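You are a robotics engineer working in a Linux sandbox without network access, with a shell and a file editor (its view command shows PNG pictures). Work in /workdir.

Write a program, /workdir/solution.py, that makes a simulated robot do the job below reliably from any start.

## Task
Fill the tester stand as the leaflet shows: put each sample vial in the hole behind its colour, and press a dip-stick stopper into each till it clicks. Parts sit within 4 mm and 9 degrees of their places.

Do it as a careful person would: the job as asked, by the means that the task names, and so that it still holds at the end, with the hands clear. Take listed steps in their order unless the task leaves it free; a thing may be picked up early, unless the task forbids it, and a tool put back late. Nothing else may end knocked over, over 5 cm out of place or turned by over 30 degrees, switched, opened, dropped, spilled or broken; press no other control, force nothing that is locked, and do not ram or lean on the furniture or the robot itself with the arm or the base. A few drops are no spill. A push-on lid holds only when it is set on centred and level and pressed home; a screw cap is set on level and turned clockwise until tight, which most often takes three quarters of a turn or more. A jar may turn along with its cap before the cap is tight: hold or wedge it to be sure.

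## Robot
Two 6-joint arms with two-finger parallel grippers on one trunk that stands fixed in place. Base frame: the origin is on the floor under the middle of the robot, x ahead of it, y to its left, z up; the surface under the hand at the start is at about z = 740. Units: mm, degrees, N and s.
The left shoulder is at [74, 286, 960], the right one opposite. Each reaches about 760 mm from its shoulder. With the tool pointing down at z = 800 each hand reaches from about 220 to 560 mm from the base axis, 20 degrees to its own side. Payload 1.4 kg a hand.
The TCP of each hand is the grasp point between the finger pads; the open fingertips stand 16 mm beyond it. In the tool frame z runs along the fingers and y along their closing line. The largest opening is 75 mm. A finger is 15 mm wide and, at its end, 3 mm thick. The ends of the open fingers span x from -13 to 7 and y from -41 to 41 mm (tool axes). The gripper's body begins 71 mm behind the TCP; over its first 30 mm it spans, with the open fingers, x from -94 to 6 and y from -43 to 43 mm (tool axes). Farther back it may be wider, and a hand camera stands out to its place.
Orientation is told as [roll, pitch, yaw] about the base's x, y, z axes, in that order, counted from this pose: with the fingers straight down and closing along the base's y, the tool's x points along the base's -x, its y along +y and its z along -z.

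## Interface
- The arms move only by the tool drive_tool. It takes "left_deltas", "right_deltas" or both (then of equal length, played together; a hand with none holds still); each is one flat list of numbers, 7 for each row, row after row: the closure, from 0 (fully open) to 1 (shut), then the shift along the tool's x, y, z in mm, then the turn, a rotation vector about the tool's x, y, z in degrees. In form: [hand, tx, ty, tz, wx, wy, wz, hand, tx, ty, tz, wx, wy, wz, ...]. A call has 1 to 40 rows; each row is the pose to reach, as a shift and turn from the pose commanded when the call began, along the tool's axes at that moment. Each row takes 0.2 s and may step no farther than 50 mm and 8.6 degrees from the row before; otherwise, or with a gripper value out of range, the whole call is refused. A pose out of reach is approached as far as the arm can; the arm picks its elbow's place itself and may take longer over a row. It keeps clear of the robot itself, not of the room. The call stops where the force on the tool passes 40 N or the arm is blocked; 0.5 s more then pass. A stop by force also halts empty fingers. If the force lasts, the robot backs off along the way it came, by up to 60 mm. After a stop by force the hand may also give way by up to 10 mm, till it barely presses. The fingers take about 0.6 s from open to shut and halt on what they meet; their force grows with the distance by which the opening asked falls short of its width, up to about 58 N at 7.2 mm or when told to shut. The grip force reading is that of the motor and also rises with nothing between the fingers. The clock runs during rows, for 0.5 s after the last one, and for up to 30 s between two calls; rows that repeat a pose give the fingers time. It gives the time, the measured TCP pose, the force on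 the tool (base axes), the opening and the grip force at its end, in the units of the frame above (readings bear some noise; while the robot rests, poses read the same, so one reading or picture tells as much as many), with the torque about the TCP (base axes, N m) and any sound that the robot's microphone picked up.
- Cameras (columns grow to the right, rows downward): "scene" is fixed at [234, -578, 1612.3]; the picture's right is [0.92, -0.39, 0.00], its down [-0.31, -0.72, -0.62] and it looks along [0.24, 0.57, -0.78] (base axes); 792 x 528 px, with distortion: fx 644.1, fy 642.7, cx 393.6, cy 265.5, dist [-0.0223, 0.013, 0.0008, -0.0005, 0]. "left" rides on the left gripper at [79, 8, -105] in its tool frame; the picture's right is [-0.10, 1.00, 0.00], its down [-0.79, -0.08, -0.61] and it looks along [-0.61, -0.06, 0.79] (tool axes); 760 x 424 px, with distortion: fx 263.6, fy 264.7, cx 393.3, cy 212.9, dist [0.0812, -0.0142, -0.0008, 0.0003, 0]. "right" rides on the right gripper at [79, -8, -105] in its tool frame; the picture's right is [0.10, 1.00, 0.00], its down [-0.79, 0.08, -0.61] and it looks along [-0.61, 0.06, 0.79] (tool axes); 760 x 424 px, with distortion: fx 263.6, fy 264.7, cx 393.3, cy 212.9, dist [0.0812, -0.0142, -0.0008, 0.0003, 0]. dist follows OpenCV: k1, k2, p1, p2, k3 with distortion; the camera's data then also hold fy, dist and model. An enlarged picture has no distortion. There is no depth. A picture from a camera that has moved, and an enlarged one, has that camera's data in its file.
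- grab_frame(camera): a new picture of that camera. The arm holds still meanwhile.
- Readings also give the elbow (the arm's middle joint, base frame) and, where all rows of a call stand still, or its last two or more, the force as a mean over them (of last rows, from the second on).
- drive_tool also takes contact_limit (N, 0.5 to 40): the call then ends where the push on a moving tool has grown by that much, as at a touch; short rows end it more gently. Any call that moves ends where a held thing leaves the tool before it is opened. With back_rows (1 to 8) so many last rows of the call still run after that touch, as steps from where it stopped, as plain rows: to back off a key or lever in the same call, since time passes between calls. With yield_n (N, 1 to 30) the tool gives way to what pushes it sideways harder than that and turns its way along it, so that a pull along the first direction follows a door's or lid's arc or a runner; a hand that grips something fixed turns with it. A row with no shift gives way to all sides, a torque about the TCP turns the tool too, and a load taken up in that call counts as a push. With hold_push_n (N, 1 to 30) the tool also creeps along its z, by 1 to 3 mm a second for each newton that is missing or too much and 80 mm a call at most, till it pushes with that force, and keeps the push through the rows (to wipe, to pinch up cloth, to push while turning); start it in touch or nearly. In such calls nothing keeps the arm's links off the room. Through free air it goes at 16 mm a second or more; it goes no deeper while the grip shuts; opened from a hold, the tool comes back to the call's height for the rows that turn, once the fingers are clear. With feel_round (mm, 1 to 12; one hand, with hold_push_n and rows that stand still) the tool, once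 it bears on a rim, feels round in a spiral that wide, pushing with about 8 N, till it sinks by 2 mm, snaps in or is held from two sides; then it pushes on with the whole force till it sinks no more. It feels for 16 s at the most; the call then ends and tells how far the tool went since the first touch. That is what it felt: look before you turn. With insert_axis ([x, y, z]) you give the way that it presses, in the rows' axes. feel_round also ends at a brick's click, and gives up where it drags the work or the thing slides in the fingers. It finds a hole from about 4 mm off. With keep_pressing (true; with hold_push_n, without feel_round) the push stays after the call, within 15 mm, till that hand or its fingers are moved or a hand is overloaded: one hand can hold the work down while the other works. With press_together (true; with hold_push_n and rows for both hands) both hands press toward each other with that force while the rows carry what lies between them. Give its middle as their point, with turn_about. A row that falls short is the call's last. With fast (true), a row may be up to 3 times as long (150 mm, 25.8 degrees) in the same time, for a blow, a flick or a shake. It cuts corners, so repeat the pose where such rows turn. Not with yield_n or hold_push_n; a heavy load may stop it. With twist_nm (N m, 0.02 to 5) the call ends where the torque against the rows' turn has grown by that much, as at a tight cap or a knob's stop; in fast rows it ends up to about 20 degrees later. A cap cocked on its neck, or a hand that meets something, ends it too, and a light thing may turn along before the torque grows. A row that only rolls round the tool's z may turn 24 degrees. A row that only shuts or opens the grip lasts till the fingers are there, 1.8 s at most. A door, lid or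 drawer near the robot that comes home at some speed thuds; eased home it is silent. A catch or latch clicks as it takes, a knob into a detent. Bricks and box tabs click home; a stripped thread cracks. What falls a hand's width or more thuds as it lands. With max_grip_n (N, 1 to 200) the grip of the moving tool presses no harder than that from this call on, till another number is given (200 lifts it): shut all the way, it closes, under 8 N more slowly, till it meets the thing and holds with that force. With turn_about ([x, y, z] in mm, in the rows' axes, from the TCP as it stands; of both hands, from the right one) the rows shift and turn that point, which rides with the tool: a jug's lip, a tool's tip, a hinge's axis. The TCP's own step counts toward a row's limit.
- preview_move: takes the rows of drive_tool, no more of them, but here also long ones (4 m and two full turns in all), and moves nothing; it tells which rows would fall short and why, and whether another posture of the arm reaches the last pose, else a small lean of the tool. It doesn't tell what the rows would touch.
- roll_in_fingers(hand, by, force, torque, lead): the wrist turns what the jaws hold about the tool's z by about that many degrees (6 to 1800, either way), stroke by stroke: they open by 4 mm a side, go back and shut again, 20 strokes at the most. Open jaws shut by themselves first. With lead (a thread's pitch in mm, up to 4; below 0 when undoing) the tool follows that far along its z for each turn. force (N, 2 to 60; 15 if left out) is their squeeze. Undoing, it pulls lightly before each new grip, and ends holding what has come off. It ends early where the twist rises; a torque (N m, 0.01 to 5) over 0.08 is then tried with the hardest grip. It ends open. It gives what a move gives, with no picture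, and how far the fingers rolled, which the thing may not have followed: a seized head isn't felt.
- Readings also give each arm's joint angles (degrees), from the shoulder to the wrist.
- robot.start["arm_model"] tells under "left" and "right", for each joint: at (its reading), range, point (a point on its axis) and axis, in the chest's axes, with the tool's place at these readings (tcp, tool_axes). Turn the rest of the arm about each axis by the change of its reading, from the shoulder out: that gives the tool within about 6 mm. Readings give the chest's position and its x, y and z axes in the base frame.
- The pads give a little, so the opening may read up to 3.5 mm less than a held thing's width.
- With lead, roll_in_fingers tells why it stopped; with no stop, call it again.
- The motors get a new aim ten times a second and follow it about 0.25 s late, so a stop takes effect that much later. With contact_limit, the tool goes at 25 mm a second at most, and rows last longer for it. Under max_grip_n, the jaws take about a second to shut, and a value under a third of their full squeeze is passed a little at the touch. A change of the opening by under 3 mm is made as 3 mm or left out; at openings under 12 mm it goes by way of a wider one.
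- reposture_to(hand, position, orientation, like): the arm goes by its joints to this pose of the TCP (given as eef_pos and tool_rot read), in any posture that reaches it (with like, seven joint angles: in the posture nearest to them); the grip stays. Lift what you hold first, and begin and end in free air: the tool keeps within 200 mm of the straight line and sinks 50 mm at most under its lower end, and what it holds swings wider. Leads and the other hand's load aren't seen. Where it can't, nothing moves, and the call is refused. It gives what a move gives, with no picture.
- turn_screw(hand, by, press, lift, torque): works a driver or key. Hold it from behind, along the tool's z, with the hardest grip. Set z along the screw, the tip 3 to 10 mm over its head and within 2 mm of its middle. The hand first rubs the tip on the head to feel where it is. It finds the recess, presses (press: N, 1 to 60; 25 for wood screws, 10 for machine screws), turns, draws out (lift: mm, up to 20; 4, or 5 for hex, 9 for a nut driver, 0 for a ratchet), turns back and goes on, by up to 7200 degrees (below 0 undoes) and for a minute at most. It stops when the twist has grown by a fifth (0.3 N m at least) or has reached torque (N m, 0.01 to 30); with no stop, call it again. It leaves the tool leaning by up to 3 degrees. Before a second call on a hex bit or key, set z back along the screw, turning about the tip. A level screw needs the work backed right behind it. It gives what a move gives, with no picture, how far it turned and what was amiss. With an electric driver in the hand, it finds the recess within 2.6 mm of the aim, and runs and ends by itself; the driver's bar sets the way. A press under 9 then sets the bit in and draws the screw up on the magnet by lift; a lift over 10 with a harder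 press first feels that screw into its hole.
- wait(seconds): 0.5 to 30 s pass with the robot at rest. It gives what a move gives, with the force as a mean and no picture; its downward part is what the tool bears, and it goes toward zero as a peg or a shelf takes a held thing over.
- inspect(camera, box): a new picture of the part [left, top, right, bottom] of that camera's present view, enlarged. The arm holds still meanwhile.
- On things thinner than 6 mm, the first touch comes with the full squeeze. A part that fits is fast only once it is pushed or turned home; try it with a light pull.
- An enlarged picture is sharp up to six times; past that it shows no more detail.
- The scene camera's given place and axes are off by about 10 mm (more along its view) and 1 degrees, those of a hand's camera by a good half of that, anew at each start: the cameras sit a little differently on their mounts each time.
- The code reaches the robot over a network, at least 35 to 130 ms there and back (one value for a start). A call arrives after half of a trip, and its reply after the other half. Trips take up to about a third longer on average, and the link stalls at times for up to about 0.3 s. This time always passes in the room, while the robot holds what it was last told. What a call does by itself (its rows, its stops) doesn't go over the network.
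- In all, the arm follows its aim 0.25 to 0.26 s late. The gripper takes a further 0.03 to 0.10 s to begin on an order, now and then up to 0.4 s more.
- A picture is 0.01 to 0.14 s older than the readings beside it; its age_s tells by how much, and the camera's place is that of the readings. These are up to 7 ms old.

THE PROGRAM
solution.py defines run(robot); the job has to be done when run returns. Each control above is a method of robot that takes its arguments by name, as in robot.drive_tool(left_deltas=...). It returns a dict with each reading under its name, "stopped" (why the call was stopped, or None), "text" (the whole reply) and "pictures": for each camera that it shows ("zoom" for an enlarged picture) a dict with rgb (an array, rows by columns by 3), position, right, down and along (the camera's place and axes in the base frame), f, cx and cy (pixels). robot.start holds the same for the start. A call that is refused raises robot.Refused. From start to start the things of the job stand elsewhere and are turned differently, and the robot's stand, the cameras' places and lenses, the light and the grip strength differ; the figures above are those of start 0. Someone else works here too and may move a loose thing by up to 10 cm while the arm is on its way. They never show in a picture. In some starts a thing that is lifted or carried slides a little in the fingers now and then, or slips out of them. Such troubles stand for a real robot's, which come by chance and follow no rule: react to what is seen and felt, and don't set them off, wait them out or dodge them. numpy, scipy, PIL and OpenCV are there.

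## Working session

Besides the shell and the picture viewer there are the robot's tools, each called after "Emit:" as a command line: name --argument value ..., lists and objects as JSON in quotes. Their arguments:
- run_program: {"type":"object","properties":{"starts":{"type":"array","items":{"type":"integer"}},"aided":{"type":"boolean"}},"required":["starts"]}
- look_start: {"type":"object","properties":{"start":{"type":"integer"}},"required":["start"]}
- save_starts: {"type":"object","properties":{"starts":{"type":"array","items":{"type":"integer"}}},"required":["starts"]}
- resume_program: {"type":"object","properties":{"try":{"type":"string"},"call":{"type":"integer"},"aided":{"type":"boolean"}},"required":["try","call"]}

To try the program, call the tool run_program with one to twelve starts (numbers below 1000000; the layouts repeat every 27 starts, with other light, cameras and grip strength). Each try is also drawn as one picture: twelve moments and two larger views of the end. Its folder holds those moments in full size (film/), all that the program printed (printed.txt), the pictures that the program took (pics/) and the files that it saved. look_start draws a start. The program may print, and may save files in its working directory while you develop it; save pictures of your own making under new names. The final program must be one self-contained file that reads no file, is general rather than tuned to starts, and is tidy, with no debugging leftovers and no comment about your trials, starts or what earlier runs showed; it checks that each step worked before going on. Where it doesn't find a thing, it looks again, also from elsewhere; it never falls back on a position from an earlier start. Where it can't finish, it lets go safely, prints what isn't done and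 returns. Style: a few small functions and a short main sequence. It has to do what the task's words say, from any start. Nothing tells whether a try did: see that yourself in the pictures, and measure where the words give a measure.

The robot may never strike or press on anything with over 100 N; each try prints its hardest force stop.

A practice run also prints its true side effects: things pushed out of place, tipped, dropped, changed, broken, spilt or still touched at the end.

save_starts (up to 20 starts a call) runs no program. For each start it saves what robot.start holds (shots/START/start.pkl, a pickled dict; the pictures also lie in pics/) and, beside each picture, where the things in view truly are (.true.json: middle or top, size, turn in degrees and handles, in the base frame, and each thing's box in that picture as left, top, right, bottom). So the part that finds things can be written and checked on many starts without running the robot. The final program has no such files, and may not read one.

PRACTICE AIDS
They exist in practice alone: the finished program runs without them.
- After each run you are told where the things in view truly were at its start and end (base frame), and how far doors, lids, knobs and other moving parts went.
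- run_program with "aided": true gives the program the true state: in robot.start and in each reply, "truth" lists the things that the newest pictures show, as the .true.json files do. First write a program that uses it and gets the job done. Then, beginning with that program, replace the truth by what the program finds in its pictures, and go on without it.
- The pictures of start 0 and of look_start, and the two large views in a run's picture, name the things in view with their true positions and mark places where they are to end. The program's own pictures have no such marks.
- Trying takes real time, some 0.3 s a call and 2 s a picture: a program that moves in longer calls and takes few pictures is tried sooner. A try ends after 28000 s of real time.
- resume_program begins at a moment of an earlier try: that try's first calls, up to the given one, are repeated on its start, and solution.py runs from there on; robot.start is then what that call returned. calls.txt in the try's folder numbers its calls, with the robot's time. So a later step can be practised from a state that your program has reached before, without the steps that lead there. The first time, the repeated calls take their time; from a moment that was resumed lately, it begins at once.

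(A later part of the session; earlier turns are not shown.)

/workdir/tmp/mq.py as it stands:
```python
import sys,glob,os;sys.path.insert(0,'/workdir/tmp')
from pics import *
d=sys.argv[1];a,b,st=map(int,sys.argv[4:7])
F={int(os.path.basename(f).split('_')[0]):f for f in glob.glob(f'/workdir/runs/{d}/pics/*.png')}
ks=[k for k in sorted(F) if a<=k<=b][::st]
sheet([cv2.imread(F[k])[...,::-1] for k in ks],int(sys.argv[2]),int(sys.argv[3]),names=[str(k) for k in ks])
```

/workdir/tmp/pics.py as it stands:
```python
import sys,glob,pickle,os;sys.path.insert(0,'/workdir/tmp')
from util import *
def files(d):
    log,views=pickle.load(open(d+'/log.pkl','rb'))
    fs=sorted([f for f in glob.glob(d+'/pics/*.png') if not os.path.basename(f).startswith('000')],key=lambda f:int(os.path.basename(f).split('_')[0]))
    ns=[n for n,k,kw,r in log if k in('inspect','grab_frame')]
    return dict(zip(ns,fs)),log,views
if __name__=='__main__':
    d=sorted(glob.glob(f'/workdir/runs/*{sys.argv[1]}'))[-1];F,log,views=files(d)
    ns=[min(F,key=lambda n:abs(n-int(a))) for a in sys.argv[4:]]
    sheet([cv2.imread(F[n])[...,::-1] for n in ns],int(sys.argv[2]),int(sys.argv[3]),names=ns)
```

Emit:
run_program --starts '[479910,15509,305376,762158,131139,462164,969567,17569,323934,287500,953122,766808]'

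```text
start 479910: the program ran to its end; ended at 540 s after 440 calls; force stops 0; side effects: none; picture: runs/065_start479910/film.png
truly, at the start (base frame, mm): marble tester stand middle [571.0, 41.0, 753.0], turned 26.0 degrees; pink sample vial middle [482.0, 190.0, 768.0], turned -91.0 degrees; green sample vial middle [443.0, 153.0, 768.0], turned -91.0 degrees; yellow sample vial middle [483.0, 228.0, 768.0], turned -91.0 degrees; purple sample vial middle [445.0, 229.0, 768.0], turned -91.0 degrees; orange sample vial middle [481.0, 152.0, 768.0], turned -91.0 degrees; blue sample vial middle [444.0, 191.0, 768.0], turned -91.0 degrees; dip-stick stopper middle [496.0, -188.0, 772.0], turned -66.0 degrees; dip-stick stopper middle [511.0, -222.0, 772.0], turned -66.0 degrees; dip-stick stopper middle [526.0, -257.0, 772.0], turned -66.0 degrees; dip-stick stopper middle [530.0, -172.0, 772.0], turned -66.0 degrees; dip-stick stopper middle [546.0, -207.0, 772.0], turned -66.0 degrees; dip-stick stopper middle [561.0, -242.0, 772.0], turned -66.0 degrees; yellow roll-on bottle middle [445.0, -460.0, 773.0], turned -90.0 degrees; purple roll-on bottle middle [445.0, -404.0, 773.0], turned -90.0 degrees; blue roll-on bottle middle [445.0, -348.0, 773.0], turned -90.0 degrees
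truly, at the end (base frame, mm): marble tester stand middle [552.0, 41.0, 753.0], turned 26.0 degrees; pink sample vial middle [471.0, 11.0, 771.0], turned -109.0 degrees; green sample vial middle [502.0, 27.0, 771.0], turned -102.0 degrees; yellow sample vial middle [533.0, 42.0, 771.0], turned -106.0 degrees; purple sample vial middle [563.0, 57.0, 771.0], turned -104.0 degrees; orange sample vial middle [594.0, 72.0, 771.0], turned -94.0 degrees; blue sample vial middle [624.0, 88.0, 771.0], turned -94.0 degrees; dip-stick stopper middle [624.0, 88.0, 781.0], turned -36.0 degrees; dip-stick stopper middle [594.0, 72.0, 781.0], turned -40.0 degrees; dip-stick stopper middle [563.0, 57.0, 781.0], turned -36.0 degrees; dip-stick stopper middle [533.0, 42.0, 781.0], turned -43.0 degrees; dip-stick stopper middle [502.0, 27.0, 781.0], turned -39.0 degrees; dip-stick stopper middle [471.0, 11.0, 781.0], turned -36.0 degrees; blue roll-on bottle middle [445.0, -348.0, 773.0], turned -90.0 degrees; purple roll-on bottle middle [445.0, -404.0, 773.0], turned -90.0 degrees; yellow roll-on bottle middle [445.0, -460.0, 773.0], turned -90.0 degrees

start 15509: the program ran to its end; ended at 484 s after 420 calls; force stops 0; side effects: none; picture: runs/065_start15509/film.png
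truly, at the start (base frame, mm): marble tester stand middle [500.0, 22.0, 753.0], turned 53.0 degrees; pink sample vial middle [563.0, 233.0, 768.0], turned -72.0 degrees; green sample vial middle [539.0, 185.0, 768.0], turned -72.0 degrees; yellow sample vial middle [552.0, 269.0, 768.0], turned -72.0 degrees; purple sample vial middle [515.0, 257.0, 768.0], turned -72.0 degrees; orange sample vial middle [575.0, 197.0, 768.0], turned -72.0 degrees; blue sample vial middle [527.0, 221.0, 768.0], turned -72.0 degrees; dip-stick stopper middle [469.0, -171.0, 772.0], turned -110.0 degrees; dip-stick stopper middle [456.0, -207.0, 772.0], turned -110.0 degrees; dip-stick stopper middle [443.0, -243.0, 772.0], turned -110.0 degrees; dip-stick stopper middle [505.0, -184.0, 772.0], turned -110.0 degrees; dip-stick stopper middle [492.0, -220.0, 772.0], turned -110.0 degrees; dip-stick stopper middle [479.0, -256.0, 772.0], turned -110.0 degrees; yellow roll-on bottle middle [445.0, -460.0, 773.0], turned -90.0 degrees; purple roll-on bottle middle [445.0, -404.0, 773.0], turned -90.0 degrees; green roll-on bottle middle [505.0, -460.0, 773.0], turned -90.0 degrees
truly, at the end (base frame, mm): marble tester stand middle [500.0, 22.0, 753.0], turned 53.0 degrees; pink sample vial middle [442.0, -39.0, 771.0], turned -113.0 degrees; green sample vial middle [462.0, -12.0, 771.0], turned -114.0 degrees; yellow sample vial middle [482.0, 15.0, 771.0], turned -103.0 degrees; purple sample vial middle [502.0, 42.0, 771.0], turned -97.0 degrees; orange sample vial middle [522.0, 69.0, 771.0], turned -88.0 degrees; blue sample vial middle [544.0, 97.0, 771.0], turned -101.0 degrees; dip-stick stopper middle [482.0, 15.0, 781.0], turned -91.0 degrees; dip-stick stopper middle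 [522.0, 69.0, 781.0], turned -85.0 degrees; dip-stick stopper middle [544.0, 97.0, 781.0], turned -80.0 degrees; dip-stick stopper middle [442.0, -39.0, 781.0], turned -91.0 degrees; dip-stick stopper middle [462.0, -12.0, 781.0], turned -87.0 degrees; dip-stick stopper middle [502.0, 42.0, 781.0], turned -79.0 degrees; blue roll-on bottle middle [445.0, -348.0, 773.0], turned -90.0 degrees; purple roll-on bottle middle [445.0, -404.0, 773.0], turned -90.0 degrees; yellow roll-on bottle middle [445.0, -460.0, 773.0], turned -90.0 degrees

start 305376: the program ran to its end; ended at 564 s after 464 calls; force stops 0; side effects: none; picture: runs/065_start305376/film.png
truly, at the start (base frame, mm): marble tester stand middle [678.0, 77.0, 753.0], turned -22.0 degrees; pink sample vial middle [579.0, 273.0, 768.0], turned -96.0 degrees; green sample vial middle [537.0, 239.0, 768.0], turned -96.0 degrees; yellow sample vial middle [583.0, 310.0, 768.0], turned -96.0 degrees; purple sample vial middle [545.0, 314.0, 768.0], turned -96.0 degrees; orange sample vial middle [575.0, 235.0, 768.0], turned -96.0 degrees; blue sample vial middle [541.0, 277.0, 768.0], turned -96.0 degrees; dip-stick stopper middle [519.0, -71.0, 772.0], turned -110.0 degrees; dip-stick stopper middle [506.0, -107.0, 772.0], turned -110.0 degrees; dip-stick stopper middle [493.0, -143.0, 772.0], turned -110.0 degrees; dip-stick stopper middle [554.0, -84.0, 772.0], turned -110.0 degrees; dip-stick stopper middle [542.0, -120.0, 772.0], turned -110.0 degrees; dip-stick stopper middle [529.0, -156.0, 772.0], turned -110.0 degrees; yellow roll-on bottle middle [595.0, -410.0, 773.0], turned -90.0 degrees; purple roll-on bottle middle [595.0, -354.0, 773.0], turned -90.0 degrees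; blue roll-on bottle middle [595.0, -298.0, 773.0], turned -90.0 degrees
truly, at the end (base frame, mm): marble tester stand middle [675.0, 103.0, 753.0], turned -20.0 degrees; pink sample vial middle [598.0, 141.0, 771.0], turned -109.0 degrees; green sample vial middle [630.0, 130.0, 771.0], turned -103.0 degrees; yellow sample vial middle [662.0, 118.0, 771.0], turned -125.0 degrees; purple sample vial middle [694.0, 106.0, 771.0], turned -114.0 degrees; orange sample vial middle [725.0, 94.0, 771.0], turned -87.0 degrees; blue sample vial middle [757.0, 83.0, 771.0], turned -111.0 degrees; dip-stick stopper middle [757.0, 83.0, 781.0], turned -88.0 degrees; dip-stick stopper middle [725.0, 94.0, 781.0], turned -84.0 degrees; dip-stick stopper middle [694.0, 106.0, 781.0], turned -80.0 degrees; dip-stick stopper middle [662.0, 118.0, 781.0], turned -89.0 degrees; dip-stick stopper middle [630.0, 130.0, 781.0], turned -85.0 degrees; dip-stick stopper middle [598.0, 141.0, 781.0], turned -79.0 degrees; vial block middle [560.0, 278.0, 748.0], turned -94.0 degrees; purple roll-on bottle middle [595.0, -354.0, 773.0], turned -90.0 degrees; yellow roll-on bottle middle [595.0, -410.0, 773.0], turned -90.0 degrees

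start 762158: the program ran to its end; ended at 524 s after 434 calls; force stops 0; side effects: none; picture: runs/065_start762158/film.png
truly, at the start (base frame, mm): marble tester stand middle [518.0, 64.0, 753.0], turned -27.0 degrees; pink sample vial middle [605.0, 252.0, 768.0], turned -99.0 degrees; green sample vial middle [562.0, 220.0, 768.0], turned -99.0 degrees; yellow sample vial middle [611.0, 290.0, 768.0], turned -99.0 degrees; purple sample vial middle [573.0, 295.0, 768.0], turned -99.0 degrees; orange sample vial middle [599.0, 214.0, 768.0], turned -99.0 degrees; blue sample vial middle [567.0, 258.0, 768.0], turned -99.0 degrees; dip-stick stopper middle [521.0, -64.0, 772.0], turned -106.0 degrees; dip-stick stopper middle [511.0, -101.0, 772.0], turned -106.0 degrees; dip-stick stopper middle [500.0, -137.0, 772.0], turned -106.0 degrees; dip-stick stopper middle [558.0, -75.0, 772.0], turned -106.0 degrees; dip-stick stopper middle [547.0, -112.0, 772.0], turned -106.0 degrees; dip-stick stopper middle [536.0, -148.0, 772.0], turned -106.0 degrees; yellow roll-on bottle middle [545.0, -410.0, 773.0], turned -90.0 degrees; purple roll-on bottle middle [545.0, -354.0, 773.0], turned -90.0 degrees; blue roll-on bottle middle [545.0, -298.0, 773.0], turned -90.0 degrees
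truly, at the end (base frame, mm): marble tester stand middle [518.0, 64.0, 753.0], turned -27.0 degrees; pink sample vial middle [447.0, 112.0, 771.0], turned -122.0 degrees; green sample vial middle [477.0, 96.0, 771.0], turned -117.0 degrees; yellow sample vial middle [507.0, 81.0, 771.0], turned -126.0 degrees; purple sample vial middle [537.0, 65.0, 771.0], turned -125.0 degrees; orange sample vial middle [567.0, 49.0, 771.0], turned -119.0 degrees; blue sample vial middle [597.0, 33.0, 771.0], turned -119.0 degrees; dip-stick stopper middle [507.0, 81.0, 781.0], turned -93.0 degrees; dip-stick stopper middle [567.0, 49.0, 781.0], turned -95.0 degrees; dip-stick stopper middle [597.0, 33.0, 781.0], turned -94.0 degrees; dip-stick stopper middle [447.0, 112.0, 781.0], turned -84.0 degrees; dip-stick stopper middle [477.0, 96.0, 781.0], turned -84.0 degrees; dip-stick stopper middle [537.0, 65.0, 781.0], turned -87.0 degrees; purple roll-on bottle middle [545.0, -354.0, 773.0], turned -90.0 degrees; yellow roll-on bottle middle [545.0, -410.0, 773.0], turned -90.0 degrees; blue roll-on bottle middle [545.0, -298.0, 773.0], turned -90.0 degrees

start 131139: the program ran to its end; ended at 553 s after 470 calls; force stops 0; side effects: none; picture: runs/065_start131139/film.png
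truly, at the start (base frame, mm): marble tester stand middle [492.0, -86.0, 753.0], turned 161.0 degrees; pink sample vial middle [511.0, 185.0, 768.0], turned -60.0 degrees; green sample vial middle [497.0, 133.0, 768.0], turned -60.0 degrees; yellow sample vial middle [492.0, 218.0, 768.0], turned -60.0 degrees; purple sample vial middle [459.0, 199.0, 768.0], turned -60.0 degrees; orange sample vial middle [530.0, 152.0, 768.0], turned -60.0 degrees; blue sample vial middle [478.0, 166.0, 768.0], turned -60.0 degrees; dip-stick stopper middle [404.0, -239.0, 772.0], turned -67.0 degrees; dip-stick stopper middle [419.0, -274.0, 772.0], turned -67.0 degrees; dip-stick stopper middle [434.0, -309.0, 772.0], turned -67.0 degrees; dip-stick stopper middle [439.0, -224.0, 772.0], turned -67.0 degrees; dip-stick stopper middle [454.0, -259.0, 772.0], turned -67.0 degrees; dip-stick stopper middle [469.0, -294.0, 772.0], turned -67.0 degrees; stopper block middle [437.0, -267.0, 763.0], turned -67.0 degrees; blue roll-on bottle middle [445.0, -398.0, 773.0], turned -90.0 degrees; red roll-on bottle middle [505.0, -398.0, 773.0], turned -90.0 degrees
truly, at the end (base frame, mm): marble tester stand middle [482.0, -60.0, 753.0], turned 162.0 degrees; pink sample vial middle [559.0, -96.0, 771.0], turned -84.0 degrees; green sample vial middle [526.0, -85.0, 771.0], turned -79.0 degrees; yellow sample vial middle [494.0, -75.0, 771.0], turned -89.0 degrees; purple sample vial middle [462.0, -64.0, 771.0], turned -86.0 degrees; orange sample vial middle [430.0, -53.0, 771.0], turned -85.0 degrees; blue sample vial middle [398.0, -43.0, 771.0], turned -86.0 degrees; dip-stick stopper middle [559.0, -96.0, 781.0], turned -55.0 degrees; dip-stick stopper middle [526.0, -85.0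, 781.0], turned -47.0 degrees; dip-stick stopper middle [494.0, -75.0, 781.0], turned -38.0 degrees; dip-stick stopper middle [462.0, -64.0, 781.0], turned -48.0 degrees; dip-stick stopper middle [430.0, -53.0, 781.0], turned -40.0 degrees; dip-stick stopper middle [398.0, -43.0, 781.0], turned -30.0 degrees; blue roll-on bottle middle [445.0, -398.0, 773.0], turned -90.0 degrees; stopper block middle [436.0, -266.0, 763.0], turned -67.0 degrees; purple roll-on bottle middle [445.0, -454.0, 773.0], turned -90.0 degrees

start 462164: the program ran to its end; ended at 515 s after 420 calls; force stops 0; side effects: none; picture: runs/065_start462164/film.png
truly, at the start (base frame, mm): marble tester stand middle [530.0, 18.0, 753.0], turned 52.0 degrees; pink sample vial middle [503.0, 211.0, 768.0], turned -85.0 degrees; green sample vial middle [468.0, 170.0, 768.0], turned -85.0 degrees; yellow sample vial middle [499.0, 249.0, 768.0], turned -85.0 degrees; purple sample vial middle [462.0, 246.0, 768.0], turned -85.0 degrees; orange sample vial middle [506.0, 173.0, 768.0], turned -85.0 degrees; blue sample vial middle [465.0, 208.0, 768.0], turned -85.0 degrees; dip-stick stopper middle [485.0, -167.0, 772.0], turned -77.0 degrees; dip-stick stopper middle [494.0, -204.0, 772.0], turned -77.0 degrees; dip-stick stopper middle [502.0, -241.0, 772.0], turned -77.0 degrees; dip-stick stopper middle [522.0, -159.0, 772.0], turned -77.0 degrees; dip-stick stopper middle [531.0, -196.0, 772.0], turned -77.0 degrees; dip-stick stopper middle [539.0, -233.0, 772.0], turned -77.0 degrees; yellow roll-on bottle middle [445.0, -460.0, 773.0], turned -90.0 degrees; purple roll-on bottle middle [445.0, -404.0, 773.0], turned -90.0 degrees; blue roll-on bottle middle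 [445.0, -348.0, 773.0], turned -90.0 degrees
truly, at the end (base frame, mm): marble tester stand middle [530.0, 18.0, 753.0], turned 52.0 degrees; pink sample vial middle [470.0, -43.0, 771.0], turned -113.0 degrees; green sample vial middle [491.0, -16.0, 771.0], turned -104.0 degrees; yellow sample vial middle [512.0, 10.0, 771.0], turned -111.0 degrees; purple sample vial middle [532.0, 37.0, 771.0], turned -107.0 degrees; orange sample vial middle [553.0, 64.0, 771.0], turned -95.0 degrees; blue sample vial middle [574.0, 91.0, 771.0], turned -95.0 degrees; dip-stick stopper middle [532.0, 37.0, 781.0], turned -61.0 degrees; dip-stick stopper middle [574.0, 91.0, 781.0], turned -53.0 degrees; dip-stick stopper middle [553.0, 64.0, 781.0], turned -47.0 degrees; dip-stick stopper middle [470.0, -43.0, 781.0], turned -62.0 degrees; dip-stick stopper middle [512.0, 10.0, 781.0], turned -54.0 degrees; dip-stick stopper middle [491.0, -16.0, 781.0], turned -50.0 degrees; blue roll-on bottle middle [445.0, -348.0, 773.0], turned -90.0 degrees; purple roll-on bottle middle [445.0, -404.0, 773.0], turned -90.0 degrees; yellow roll-on bottle middle [445.0, -460.0, 773.0], turned -90.0 degrees

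start 969567: the program ran to its end; ended at 526 s after 446 calls; force stops 0; side effects: none; picture: runs/065_start969567/film.png
truly, at the start (base frame, mm): marble tester stand middle [610.0, 67.0, 753.0], turned 16.0 degrees; pink sample vial middle [541.0, 232.0, 768.0], turned -96.0 degrees; green sample vial middle [499.0, 198.0, 768.0], turned -96.0 degrees; yellow sample vial middle [545.0, 270.0, 768.0], turned -96.0 degrees; purple sample vial middle [507.0, 274.0, 768.0], turned -96.0 degrees; orange sample vial middle [537.0, 194.0, 768.0], turned -96.0 degrees; blue sample vial middle [503.0, 236.0, 768.0], turned -96.0 degrees; dip-stick stopper middle [487.0, -51.0, 772.0], turned -72.0 degrees; dip-stick stopper middle [499.0, -87.0, 772.0], turned -72.0 degrees; dip-stick stopper middle [510.0, -123.0, 772.0], turned -72.0 degrees; dip-stick stopper middle [523.0, -39.0, 772.0], turned -72.0 degrees; dip-stick stopper middle [535.0, -75.0, 772.0], turned -72.0 degrees; dip-stick stopper middle [546.0, -112.0, 772.0], turned -72.0 degrees; stopper block middle [517.0, -81.0, 763.0], turned -72.0 degrees; blue roll-on bottle middle [495.0, -298.0, 773.0], turned -90.0 degrees; purple roll-on bottle middle [495.0, -354.0, 773.0], turned -90.0 degrees
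truly, at the end (base frame, mm): marble tester stand middle [591.0, 79.0, 753.0], turned 18.0 degrees; pink sample vial middle [507.0, 63.0, 771.0], turned -114.0 degrees; green sample vial middle [539.0, 73.0, 771.0], turned -108.0 degrees; yellow sample vial middle [572.0, 84.0, 771.0], turned -115.0 degrees; purple sample vial middle [603.0, 94.0, 771.0], turned -114.0 degrees; orange sample vial middle [636.0, 104.0, 771.0], turned -104.0 degrees; blue sample vial middle [668.0, 115.0, 771.0], turned -104.0 degrees; dip-stick stopper middle [668.0, 115.0, 781.0], turned -50.0 degrees; dip-stick stopper middle [603.0, 94.0, 781.0], turned -51.0 degrees; dip-stick stopper middle [539.0, 73.0, 781.0], turned -56.0 degrees; dip-stick stopper middle [636.0, 104.0, 781.0], turned -54.0 degrees; dip-stick stopper middle [572.0, 84.0, 781.0], turned -57.0 degrees; dip-stick stopper middle [507.0, 63.0, 781.0], turned -55.0 degrees; purple roll-on bottle middle [495.0, -354.0, 773.0], turned -90.0 degrees; yellow roll-on bottle middle [495.0, -410.0, 773.0], turned -90.0 degrees; blue roll-on bottle middle [495.0, -298.0, 773.0], turned -90.0 degrees

start 17569: the program ran to its end; ended at 506 s after 426 calls; force stops 0; side effects: none; picture: runs/065_start17569/film.png
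truly, at the start (base frame, mm): marble tester stand middle [492.0, -64.0, 753.0], turned -83.0 degrees; pink sample vial middle [509.0, 146.0, 768.0], turned -78.0 degrees; green sample vial middle [480.0, 101.0, 768.0], turned -78.0 degrees; yellow sample vial middle [501.0, 183.0, 768.0], turned -78.0 degrees; purple sample vial middle [464.0, 175.0, 768.0], turned -78.0 degrees; orange sample vial middle [517.0, 109.0, 768.0], turned -78.0 degrees; blue sample vial middle [472.0, 138.0, 768.0], turned -78.0 degrees; dip-stick stopper middle [442.0, -214.0, 772.0], turned -99.0 degrees; dip-stick stopper middle [437.0, -252.0, 772.0], turned -99.0 degrees; dip-stick stopper middle [431.0, -289.0, 772.0], turned -99.0 degrees; dip-stick stopper middle [480.0, -220.0, 772.0], turned -99.0 degrees; dip-stick stopper middle [474.0, -257.0, 772.0], turned -99.0 degrees; dip-stick stopper middle [468.0, -295.0, 772.0], turned -99.0 degrees; stopper block middle [455.0, -254.0, 763.0], turned -99.0 degrees; blue roll-on bottle middle [445.0, -398.0, 773.0], turned -90.0 degrees; red roll-on bottle middle [505.0, -398.0, 773.0], turned -90.0 degrees
truly, at the end (base frame, mm): marble tester stand middle [492.0, -64.0, 753.0], turned -83.0 degrees; pink sample vial middle [491.0, 21.0, 771.0], turned -92.0 degrees; green sample vial middle [495.0, -12.0, 771.0], turned -87.0 degrees; yellow sample vial middle [499.0, -46.0, 771.0], turned -102.0 degrees; purple sample vial middle [503.0, -79.0, 771.0], turned -99.0 degrees; orange sample vial middle [507.0, -114.0, 771.0], turned -97.0 degrees; blue sample vial middle [511.0, -147.0, 771.0], turned -104.0 degrees; dip-stick stopper middle [499.0, -46.0, 781.0], turned -82.0 degrees; dip-stick stopper middle [495.0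, -12.0, 781.0], turned -71.0 degrees; dip-stick stopper middle [491.0, 21.0, 781.0], turned -62.0 degrees; dip-stick stopper middle [511.0, -147.0, 781.0], turned -91.0 degrees; dip-stick stopper middle [507.0, -114.0, 781.0], turned -84.0 degrees; dip-stick stopper middle [503.0, -79.0, 781.0], turned -73.0 degrees; blue roll-on bottle middle [445.0, -398.0, 773.0], turned -90.0 degrees; purple roll-on bottle middle [445.0, -454.0, 773.0], turned -90.0 degrees; stopper block middle [455.0, -254.0, 763.0], turned -99.0 degrees

start 323934: the program ran to its end; ended at 494 s after 444 calls; force stops 0; side effects: none; picture: runs/065_start323934/film.png
truly, at the start (base frame, mm): marble tester stand middle [513.0, -53.0, 753.0], turned 30.0 degrees; pink sample vial middle [541.0, 188.0, 768.0], turned -85.0 degrees; green sample vial middle [507.0, 147.0, 768.0], turned -85.0 degrees; yellow sample vial middle [538.0, 226.0, 768.0], turned -85.0 degrees; purple sample vial middle [500.0, 223.0, 768.0], turned -85.0 degrees; orange sample vial middle [545.0, 150.0, 768.0], turned -85.0 degrees; blue sample vial middle [504.0, 185.0, 768.0], turned -85.0 degrees; dip-stick stopper middle [525.0, -174.0, 772.0], turned -112.0 degrees; dip-stick stopper middle [510.0, -209.0, 772.0], turned -112.0 degrees; dip-stick stopper middle [496.0, -244.0, 772.0], turned -112.0 degrees; dip-stick stopper middle [560.0, -188.0, 772.0], turned -112.0 degrees; dip-stick stopper middle [546.0, -223.0, 772.0], turned -112.0 degrees; dip-stick stopper middle [532.0, -259.0, 772.0], turned -112.0 degrees; purple roll-on bottle middle [495.0, -454.0, 773.0], turned -90.0 degrees; yellow roll-on bottle middle [495.0, -510.0, 773.0], turned -90.0 degrees; blue roll-on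 bottle middle [495.0, -398.0, 773.0], turned -90.0 degrees
truly, at the end (base frame, mm): marble tester stand middle [513.0, -53.0, 753.0], turned 30.0 degrees; pink sample vial middle [434.0, -86.0, 771.0], turned -116.0 degrees; green sample vial middle [464.0, -69.0, 771.0], turned -109.0 degrees; yellow sample vial middle [493.0, -52.0, 771.0], turned -114.0 degrees; purple sample vial middle [523.0, -36.0, 771.0], turned -111.0 degrees; orange sample vial middle [552.0, -19.0, 771.0], turned -100.0 degrees; blue sample vial middle [582.0, -2.0, 771.0], turned -101.0 degrees; dip-stick stopper middle [493.0, -52.0, 781.0], turned -97.0 degrees; dip-stick stopper middle [552.0, -19.0, 781.0], turned -93.0 degrees; dip-stick stopper middle [582.0, -2.0, 781.0], turned -91.0 degrees; dip-stick stopper middle [434.0, -86.0, 781.0], turned -94.0 degrees; dip-stick stopper middle [464.0, -69.0, 781.0], turned -91.0 degrees; dip-stick stopper middle [523.0, -36.0, 781.0], turned -87.0 degrees; blue roll-on bottle middle [495.0, -398.0, 773.0], turned -90.0 degrees; purple roll-on bottle middle [495.0, -454.0, 773.0], turned -90.0 degrees; yellow roll-on bottle middle [495.0, -510.0, 773.0], turned -90.0 degrees

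start 287500: the program ran to its end; ended at 530 s after 446 calls; force stops 0; side effects: none; picture: runs/065_start287500/film.png
truly, at the start (base frame, mm): marble tester stand middle [567.0, 2.0, 753.0], turned 143.0 degrees; pink sample vial middle [510.0, 167.0, 768.0], turned -118.0 degrees; green sample vial middle [458.0, 152.0, 768.0], turned -118.0 degrees; yellow sample vial middle [528.0, 201.0, 768.0], turned -118.0 degrees; purple sample vial middle [494.0, 219.0, 768.0], turned -118.0 degrees; orange sample vial middle [492.0, 134.0, 768.0], turned -118.0 degrees; blue sample vial middle [476.0, 185.0, 768.0], turned -118.0 degrees; dip-stick stopper middle [470.0, -192.0, 772.0], turned -71.0 degrees; dip-stick stopper middle [483.0, -228.0, 772.0], turned -71.0 degrees; dip-stick stopper middle [495.0, -264.0, 772.0], turned -71.0 degrees; dip-stick stopper middle [506.0, -180.0, 772.0], turned -71.0 degrees; dip-stick stopper middle [519.0, -216.0, 772.0], turned -71.0 degrees; dip-stick stopper middle [531.0, -252.0, 772.0], turned -71.0 degrees; yellow roll-on bottle middle [445.0, -460.0, 773.0], turned -90.0 degrees; purple roll-on bottle middle [445.0, -404.0, 773.0], turned -90.0 degrees; blue roll-on bottle middle [445.0, -348.0, 773.0], turned -90.0 degrees
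truly, at the end (base frame, mm): marble tester stand middle [567.0, 2.0, 753.0], turned 143.0 degrees; pink sample vial middle [629.0, -58.0, 771.0], turned -142.0 degrees; green sample vial middle [602.0, -37.0, 771.0], turned -129.0 degrees; yellow sample vial middle [575.0, -17.0, 771.0], turned -139.0 degrees; purple sample vial middle [547.0, 3.0, 771.0], turned -138.0 degrees; orange sample vial middle [520.0, 24.0, 771.0], turned -128.0 degrees; blue sample vial middle [493.0, 44.0, 771.0], turned -133.0 degrees; dip-stick stopper middle [629.0, -58.0, 781.0], turned -63.0 degrees; dip-stick stopper middle [602.0, -37.0, 781.0], turned -55.0 degrees; dip-stick stopper middle [575.0, -17.0, 781.0], turned -47.0 degrees; dip-stick stopper middle [547.0, 3.0, 781.0], turned -54.0 degrees; dip-stick stopper middle [520.0, 24.0, 781.0], turned -46.0 degrees; dip-stick stopper middle [493.0, 44.0, 781.0], turned -38.0 degrees; blue roll-on bottle middle [445.0, -348.0, 773.0], turned -90.0 degrees; purple roll-on bottle middle [445.0, -404.0, 773.0], turned -90.0 degrees; yellow roll-on bottle middle [445.0, -460.0, 773.0], turned -90.0 degrees

start 953122: the program ran to its end; ended at 547 s after 480 calls; force stops 1, the hardest at 40 N; side effects: none; picture: runs/065_start953122/film.png
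truly, at the start (base frame, mm): marble tester stand middle [432.0, -15.0, 753.0], turned -124.0 degrees; pink sample vial middle [572.0, 232.0, 768.0], turned -94.0 degrees; green sample vial middle [532.0, 196.0, 768.0], turned -94.0 degrees; yellow sample vial middle [575.0, 270.0, 768.0], turned -94.0 degrees; purple sample vial middle [537.0, 272.0, 768.0], turned -94.0 degrees; orange sample vial middle [570.0, 194.0, 768.0], turned -94.0 degrees; blue sample vial middle [534.0, 234.0, 768.0], turned -94.0 degrees; dip-stick stopper middle [431.0, -205.0, 772.0], turned -81.0 degrees; dip-stick stopper middle [437.0, -242.0, 772.0], turned -81.0 degrees; dip-stick stopper middle [443.0, -280.0, 772.0], turned -81.0 degrees; dip-stick stopper middle [468.0, -199.0, 772.0], turned -81.0 degrees; dip-stick stopper middle [474.0, -236.0, 772.0], turned -81.0 degrees; dip-stick stopper middle [480.0, -274.0, 772.0], turned -81.0 degrees; stopper block middle [455.0, -239.0, 763.0], turned -81.0 degrees; blue roll-on bottle middle [445.0, -348.0, 773.0], turned -90.0 degrees; red roll-on bottle middle [505.0, -348.0, 773.0], turned -90.0 degrees
truly, at the end (base frame, mm): marble tester stand middle [432.0, -15.0, 753.0], turned -124.0 degrees; pink sample vial middle [488.0, 50.0, 771.0], turned -117.0 degrees; green sample vial middle [468.0, 22.0, 771.0], turned -114.0 degrees; yellow sample vial middle [450.0, -6.0, 771.0], turned -129.0 degrees; purple sample vial middle [431.0, -35.0, 771.0], turned -135.0 degrees; orange sample vial middle [411.0, -64.0, 771.0], turned -131.0 degrees; blue sample vial middle [392.0, -92.0, 771.0], turned -141.0 degrees; dip-stick stopper middle [450.0, -6.0, 781.0], turned -59.0 degrees; dip-stick stopper middle [488.0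, 50.0, 781.0], turned -53.0 degrees; dip-stick stopper middle [468.0, 22.0, 781.0], turned -46.0 degrees; dip-stick stopper middle [392.0, -92.0, 781.0], turned -64.0 degrees; dip-stick stopper middle [411.0, -64.0, 781.0], turned -57.0 degrees; dip-stick stopper middle [431.0, -35.0, 781.0], turned -49.0 degrees; blue roll-on bottle middle [445.0, -348.0, 773.0], turned -90.0 degrees; purple roll-on bottle middle [445.0, -404.0, 773.0], turned -90.0 degrees; yellow roll-on bottle middle [445.0, -460.0, 773.0], turned -90.0 degrees

start 766808: the program ran to its end; ended at 520 s after 427 calls; force stops 0; side effects: none; picture: runs/065_start766808/film.png
truly, at the start (base frame, mm): marble tester stand middle [497.0, -20.0, 753.0], turned 136.0 degrees; pink sample vial middle [503.0, 173.0, 768.0], turned -111.0 degrees; green sample vial middle [454.0, 151.0, 768.0], turned -111.0 degrees; yellow sample vial middle [517.0, 208.0, 768.0], turned -111.0 degrees; purple sample vial middle [481.0, 222.0, 768.0], turned -111.0 degrees; orange sample vial middle [490.0, 137.0, 768.0], turned -111.0 degrees; blue sample vial middle [468.0, 186.0, 768.0], turned -111.0 degrees; dip-stick stopper middle [475.0, -203.0, 772.0], turned -114.0 degrees; dip-stick stopper middle [460.0, -238.0, 772.0], turned -114.0 degrees; dip-stick stopper middle [445.0, -273.0, 772.0], turned -114.0 degrees; dip-stick stopper middle [510.0, -219.0, 772.0], turned -114.0 degrees; dip-stick stopper middle [495.0, -254.0, 772.0], turned -114.0 degrees; dip-stick stopper middle [479.0, -288.0, 772.0], turned -114.0 degrees; yellow roll-on bottle middle [445.0, -460.0, 773.0], turned -90.0 degrees; purple roll-on bottle middle [445.0, -404.0, 773.0], turned -90.0 degrees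; blue roll-on bottle middle [445.0, -348.0, 773.0], turned -90.0 degrees
truly, at the end (base frame, mm): marble tester stand middle [497.0, -20.0, 753.0], turned 136.0 degrees; pink sample vial middle [551.0, -86.0, 771.0], turned -133.0 degrees; green sample vial middle [526.0, -63.0, 771.0], turned -128.0 degrees; yellow sample vial middle [502.0, -40.0, 771.0], turned -139.0 degrees; purple sample vial middle [477.0, -15.0, 771.0], turned -138.0 degrees; orange sample vial middle [452.0, 8.0, 771.0], turned -125.0 degrees; blue sample vial middle [428.0, 31.0, 771.0], turned -131.0 degrees; dip-stick stopper middle [477.0, -15.0, 781.0], turned -94.0 degrees; dip-stick stopper middle [526.0, -63.0, 781.0], turned -99.0 degrees; dip-stick stopper middle [551.0, -86.0, 781.0], turned -95.0 degrees; dip-stick stopper middle [428.0, 31.0, 781.0], turned -83.0 degrees; dip-stick stopper middle [452.0, 8.0, 781.0], turned -83.0 degrees; dip-stick stopper middle [502.0, -40.0, 781.0], turned -87.0 degrees; blue roll-on bottle middle [445.0, -348.0, 773.0], turned -90.0 degrees; purple roll-on bottle middle [445.0, -404.0, 773.0], turned -90.0 degrees; yellow roll-on bottle middle [445.0, -460.0, 773.0], turned -90.0 degrees
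```

```bash
cd /workdir && python3 - <<'E'
for d in ('065_start953122','046_start102908'):
    L=[l.split() for l in open(f'runs/{d}/calls.txt')]
    t=0;out=[]
    for l in L:
        dt=float(l[1])-t;t=float(l[1])
        if len(l)>4: print(' '.join(l))
        out.append((int(l[0]),dt,l[3]))
    print(d,[(n,round(dt,1)) for i,(n,dt,k) in enumerate(out) if k=='drive_tool' and dt>2.8 and out[i-1][2]=='drive_tool' and out[i-2][2]=='drive_tool' and i+1<len(out) and out[i+1][2]=='drive_tool'])
E
```

```text
065_start953122 [(252, 4.8), (283, 4.7), (343, 2.9), (359, 4.8), (404, 4.7), (475, 4.7)]
046_start102908 [(254, 4.9), (285, 4.9), (320, 4.8), (353, 4.8), (384, 4.9)]
```

View /workdir/runs/065_start953122/film.png

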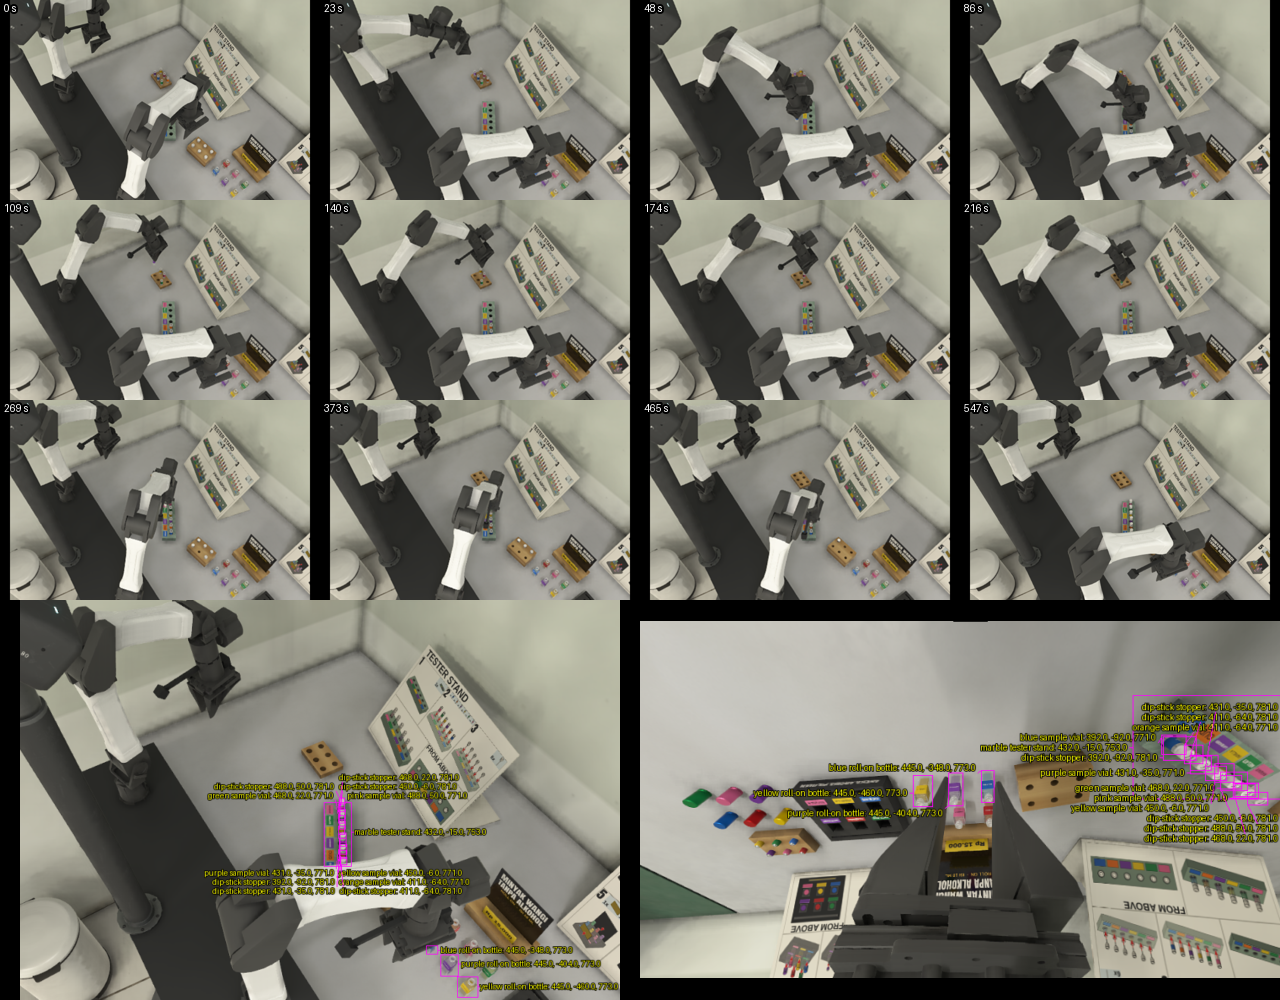

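```bash
cd /workdir && cat > solution.py <<'E'
def run(robot):
    print([l for l in robot.start["text"].split("\n") if not l.startswith(("left", "chest"))])
E
python3 tmp/mq.py 065_start953122 5 384 300 358 2; sed -n 338,362p runs/065_start953122/calls.txt | tr '\n' ';'
```

```text
338 392.1 s drive_tool;339 392.1 s inspect;340 396.4 s drive_tool;341 397.7 s drive_tool;342 399.8 s drive_tool;343 402.7 s drive_tool;344 405.1 s drive_tool;345 405.1 s inspect;346 405.3 s inspect;347 407.8 s drive_tool;348 407.8 s inspect;349 409.7 s drive_tool;350 409.7 s inspect;351 412.1 s drive_tool;352 412.2 s inspect;353 413.5 s drive_tool;354 413.6 s inspect;355 415.3 s drive_tool;356 415.3 s inspect;357 418.2 s drive_tool;358 419.3 s drive_tool;359 424.1 s drive_tool;360 425.3 s drive_tool;361 427.2 s drive_tool;362 428.8 s drive_tool;
```

Emit:
resume_program --try "065_start953122" --call 343

```text
start 953122: the program ran to its end; ended at 403 s after 0 calls; force stops 1, the hardest at 40 N; side effects: tester plug is still touched; picture: runs/066_start953122/film.png
truly, at the start (base frame, mm): marble tester stand middle [432.0, -15.0, 753.0], turned -124.0 degrees; pink sample vial middle [572.0, 232.0, 768.0], turned -94.0 degrees; green sample vial middle [532.0, 196.0, 768.0], turned -94.0 degrees; yellow sample vial middle [575.0, 270.0, 768.0], turned -94.0 degrees; purple sample vial middle [537.0, 272.0, 768.0], turned -94.0 degrees; orange sample vial middle [570.0, 194.0, 768.0], turned -94.0 degrees; blue sample vial middle [534.0, 234.0, 768.0], turned -94.0 degrees; dip-stick stopper middle [431.0, -205.0, 772.0], turned -81.0 degrees; dip-stick stopper middle [437.0, -242.0, 772.0], turned -81.0 degrees; dip-stick stopper middle [443.0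, -280.0, 772.0], turned -81.0 degrees; dip-stick stopper middle [468.0, -199.0, 772.0], turned -81.0 degrees; dip-stick stopper middle [474.0, -236.0, 772.0], turned -81.0 degrees; dip-stick stopper middle [480.0, -274.0, 772.0], turned -81.0 degrees; stopper block middle [455.0, -239.0, 763.0], turned -81.0 degrees; blue roll-on bottle middle [445.0, -348.0, 773.0], turned -90.0 degrees; red roll-on bottle middle [505.0, -348.0, 773.0], turned -90.0 degrees
truly, at the end (base frame, mm): marble tester stand middle [432.0, -15.0, 753.0], turned -124.0 degrees; pink sample vial middle [488.0, 50.0, 771.0], turned -117.0 degrees; green sample vial middle [468.0, 22.0, 771.0], turned -114.0 degrees; yellow sample vial middle [450.0, -6.0, 771.0], turned -129.0 degrees; purple sample vial middle [430.0, -34.0, 771.0], turned -133.0 degrees; orange sample vial middle [411.0, -62.0, 771.0], turned -128.0 degrees; blue sample vial middle [392.0, -90.0, 771.0], turned -136.0 degrees; dip-stick stopper middle [450.0, -6.0, 781.0], turned -59.0 degrees; dip-stick stopper middle [488.0, 50.0, 781.0], turned -53.0 degrees; dip-stick stopper middle [468.0, 22.0, 781.0], turned -46.0 degrees; dip-stick stopper middle [468.0, -199.0, 772.0], turned -81.0 degrees; dip-stick stopper middle [474.0, -237.0, 772.0], turned -81.0 degrees; dip-stick stopper middle [477.0, -278.0, 865.0], turned -81.0 degrees; stopper block middle [455.0, -240.0, 763.0], turned -81.0 degrees; red roll-on bottle middle [505.0, -348.0, 773.0], turned -90.0 degrees; blue roll-on bottle middle [445.0, -348.0, 773.0], turned -90.0 degrees
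['clock: 402.7', 'right_eef_pos: [477.0, -274.8, 891.9]', 'right_tool_rot: [-2.3, -18.6, 4.2]', 'right_force: [-5.8, -2.5, -2.3]', 'right_torque: [-0.01, -0.12, -0.04]', 'right_width: 13.0', 'right_grip_force: 17.9', 'right_joint angles: [4.4, 26.6, 0.0, 91.5, 43.3, 92.3, 0.1]', 'right_elbow: [198.0, -289.0, 1196.1]', "right joints allow a turn about the tool's z of: [120.0, -120.0]", 'stops so far: 1, the hardest at 40 N']
```

```bash
cd /workdir && cp solution_065.py solution.py
```

```text
(no output)
```

View /workdir/tmp/a.png

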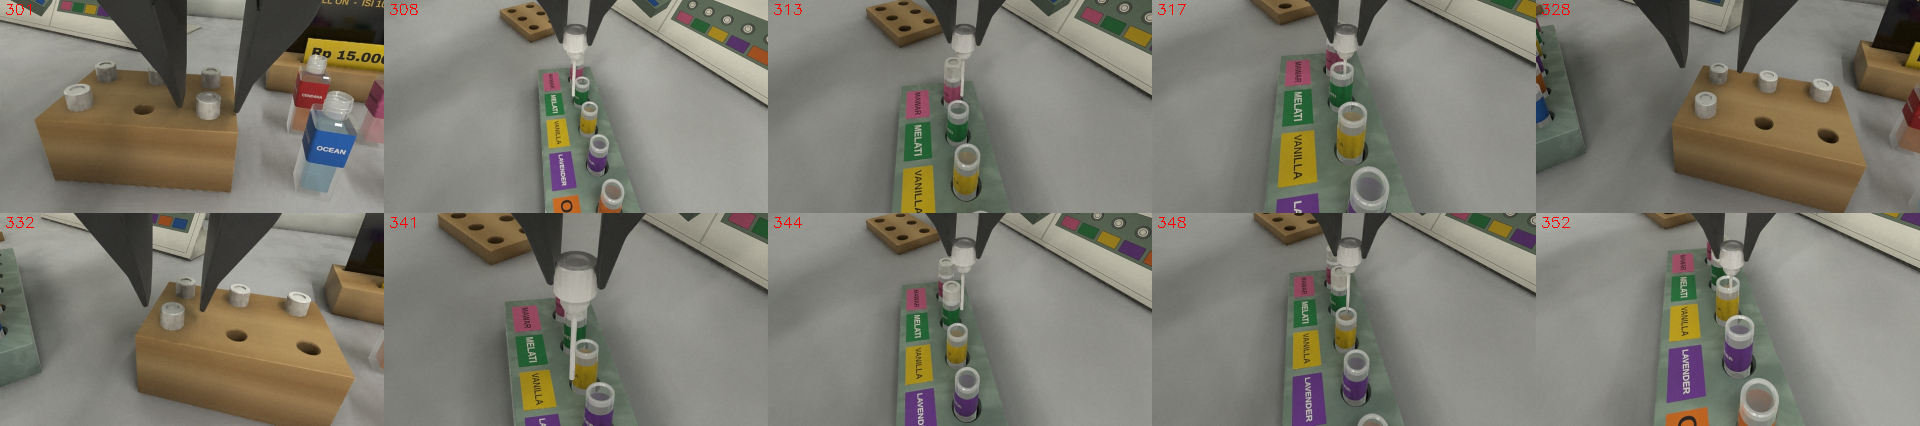

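```bash
cd /workdir && sed -n 308,328p runs/065_start953122/calls.txt | tr '\n' ';'; echo; sed -n 428,446p runs/065_start953122/calls.txt | tr '\n' ';'; echo; tail -14 runs/046_start102908/calls.txt | tr '\n' ';'
```

```text
308 362.2 s drive_tool;309 362.2 s inspect;310 364.4 s drive_tool;311 364.4 s inspect;312 366.4 s drive_tool;313 366.5 s inspect;314 368.8 s drive_tool;315 370.0 s drive_tool;316 372.7 s drive_tool;317 374.0 s drive_tool;318 375.8 s drive_tool;319 377.4 s drive_tool;320 380.2 s drive_tool;321 380.3 s inspect;322 382.9 s drive_tool;323 382.9 s inspect;324 384.1 s drive_tool;325 384.1 s inspect;326 385.4 s drive_tool;327 385.4 s inspect;328 386.6 s drive_tool;
428 497.5 s drive_tool;429 497.5 s inspect;430 497.7 s inspect;431 499.9 s drive_tool;432 499.9 s inspect;433 501.7 s drive_tool;434 501.7 s inspect;435 503.3 s drive_tool;436 503.4 s inspect;437 504.5 s drive_tool;438 504.5 s inspect;439 506.1 s drive_tool;440 506.2 s inspect;441 507.7 s drive_tool;442 507.7 s inspect;443 509.1 s drive_tool;444 509.2 s inspect;445 510.6 s drive_tool;446 510.6 s inspect;
417 498.3 s drive_tool;418 498.4 s inspect;419 499.9 s drive_tool;420 500.0 s inspect;421 501.1 s drive_tool;422 501.2 s inspect;423 502.9 s drive_tool;424 504.1 s drive_tool;425 506.9 s drive_tool;426 508.3 s drive_tool;427 510.1 s drive_tool;428 511.7 s drive_tool;429 512.8 s drive_tool;430 516.2 s drive_tool;
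```

```bash
cd /workdir && cmp solution.py solution_065.py && cmp solution.py runs/065_start953122/solution.py && echo same
```

```text
same
```

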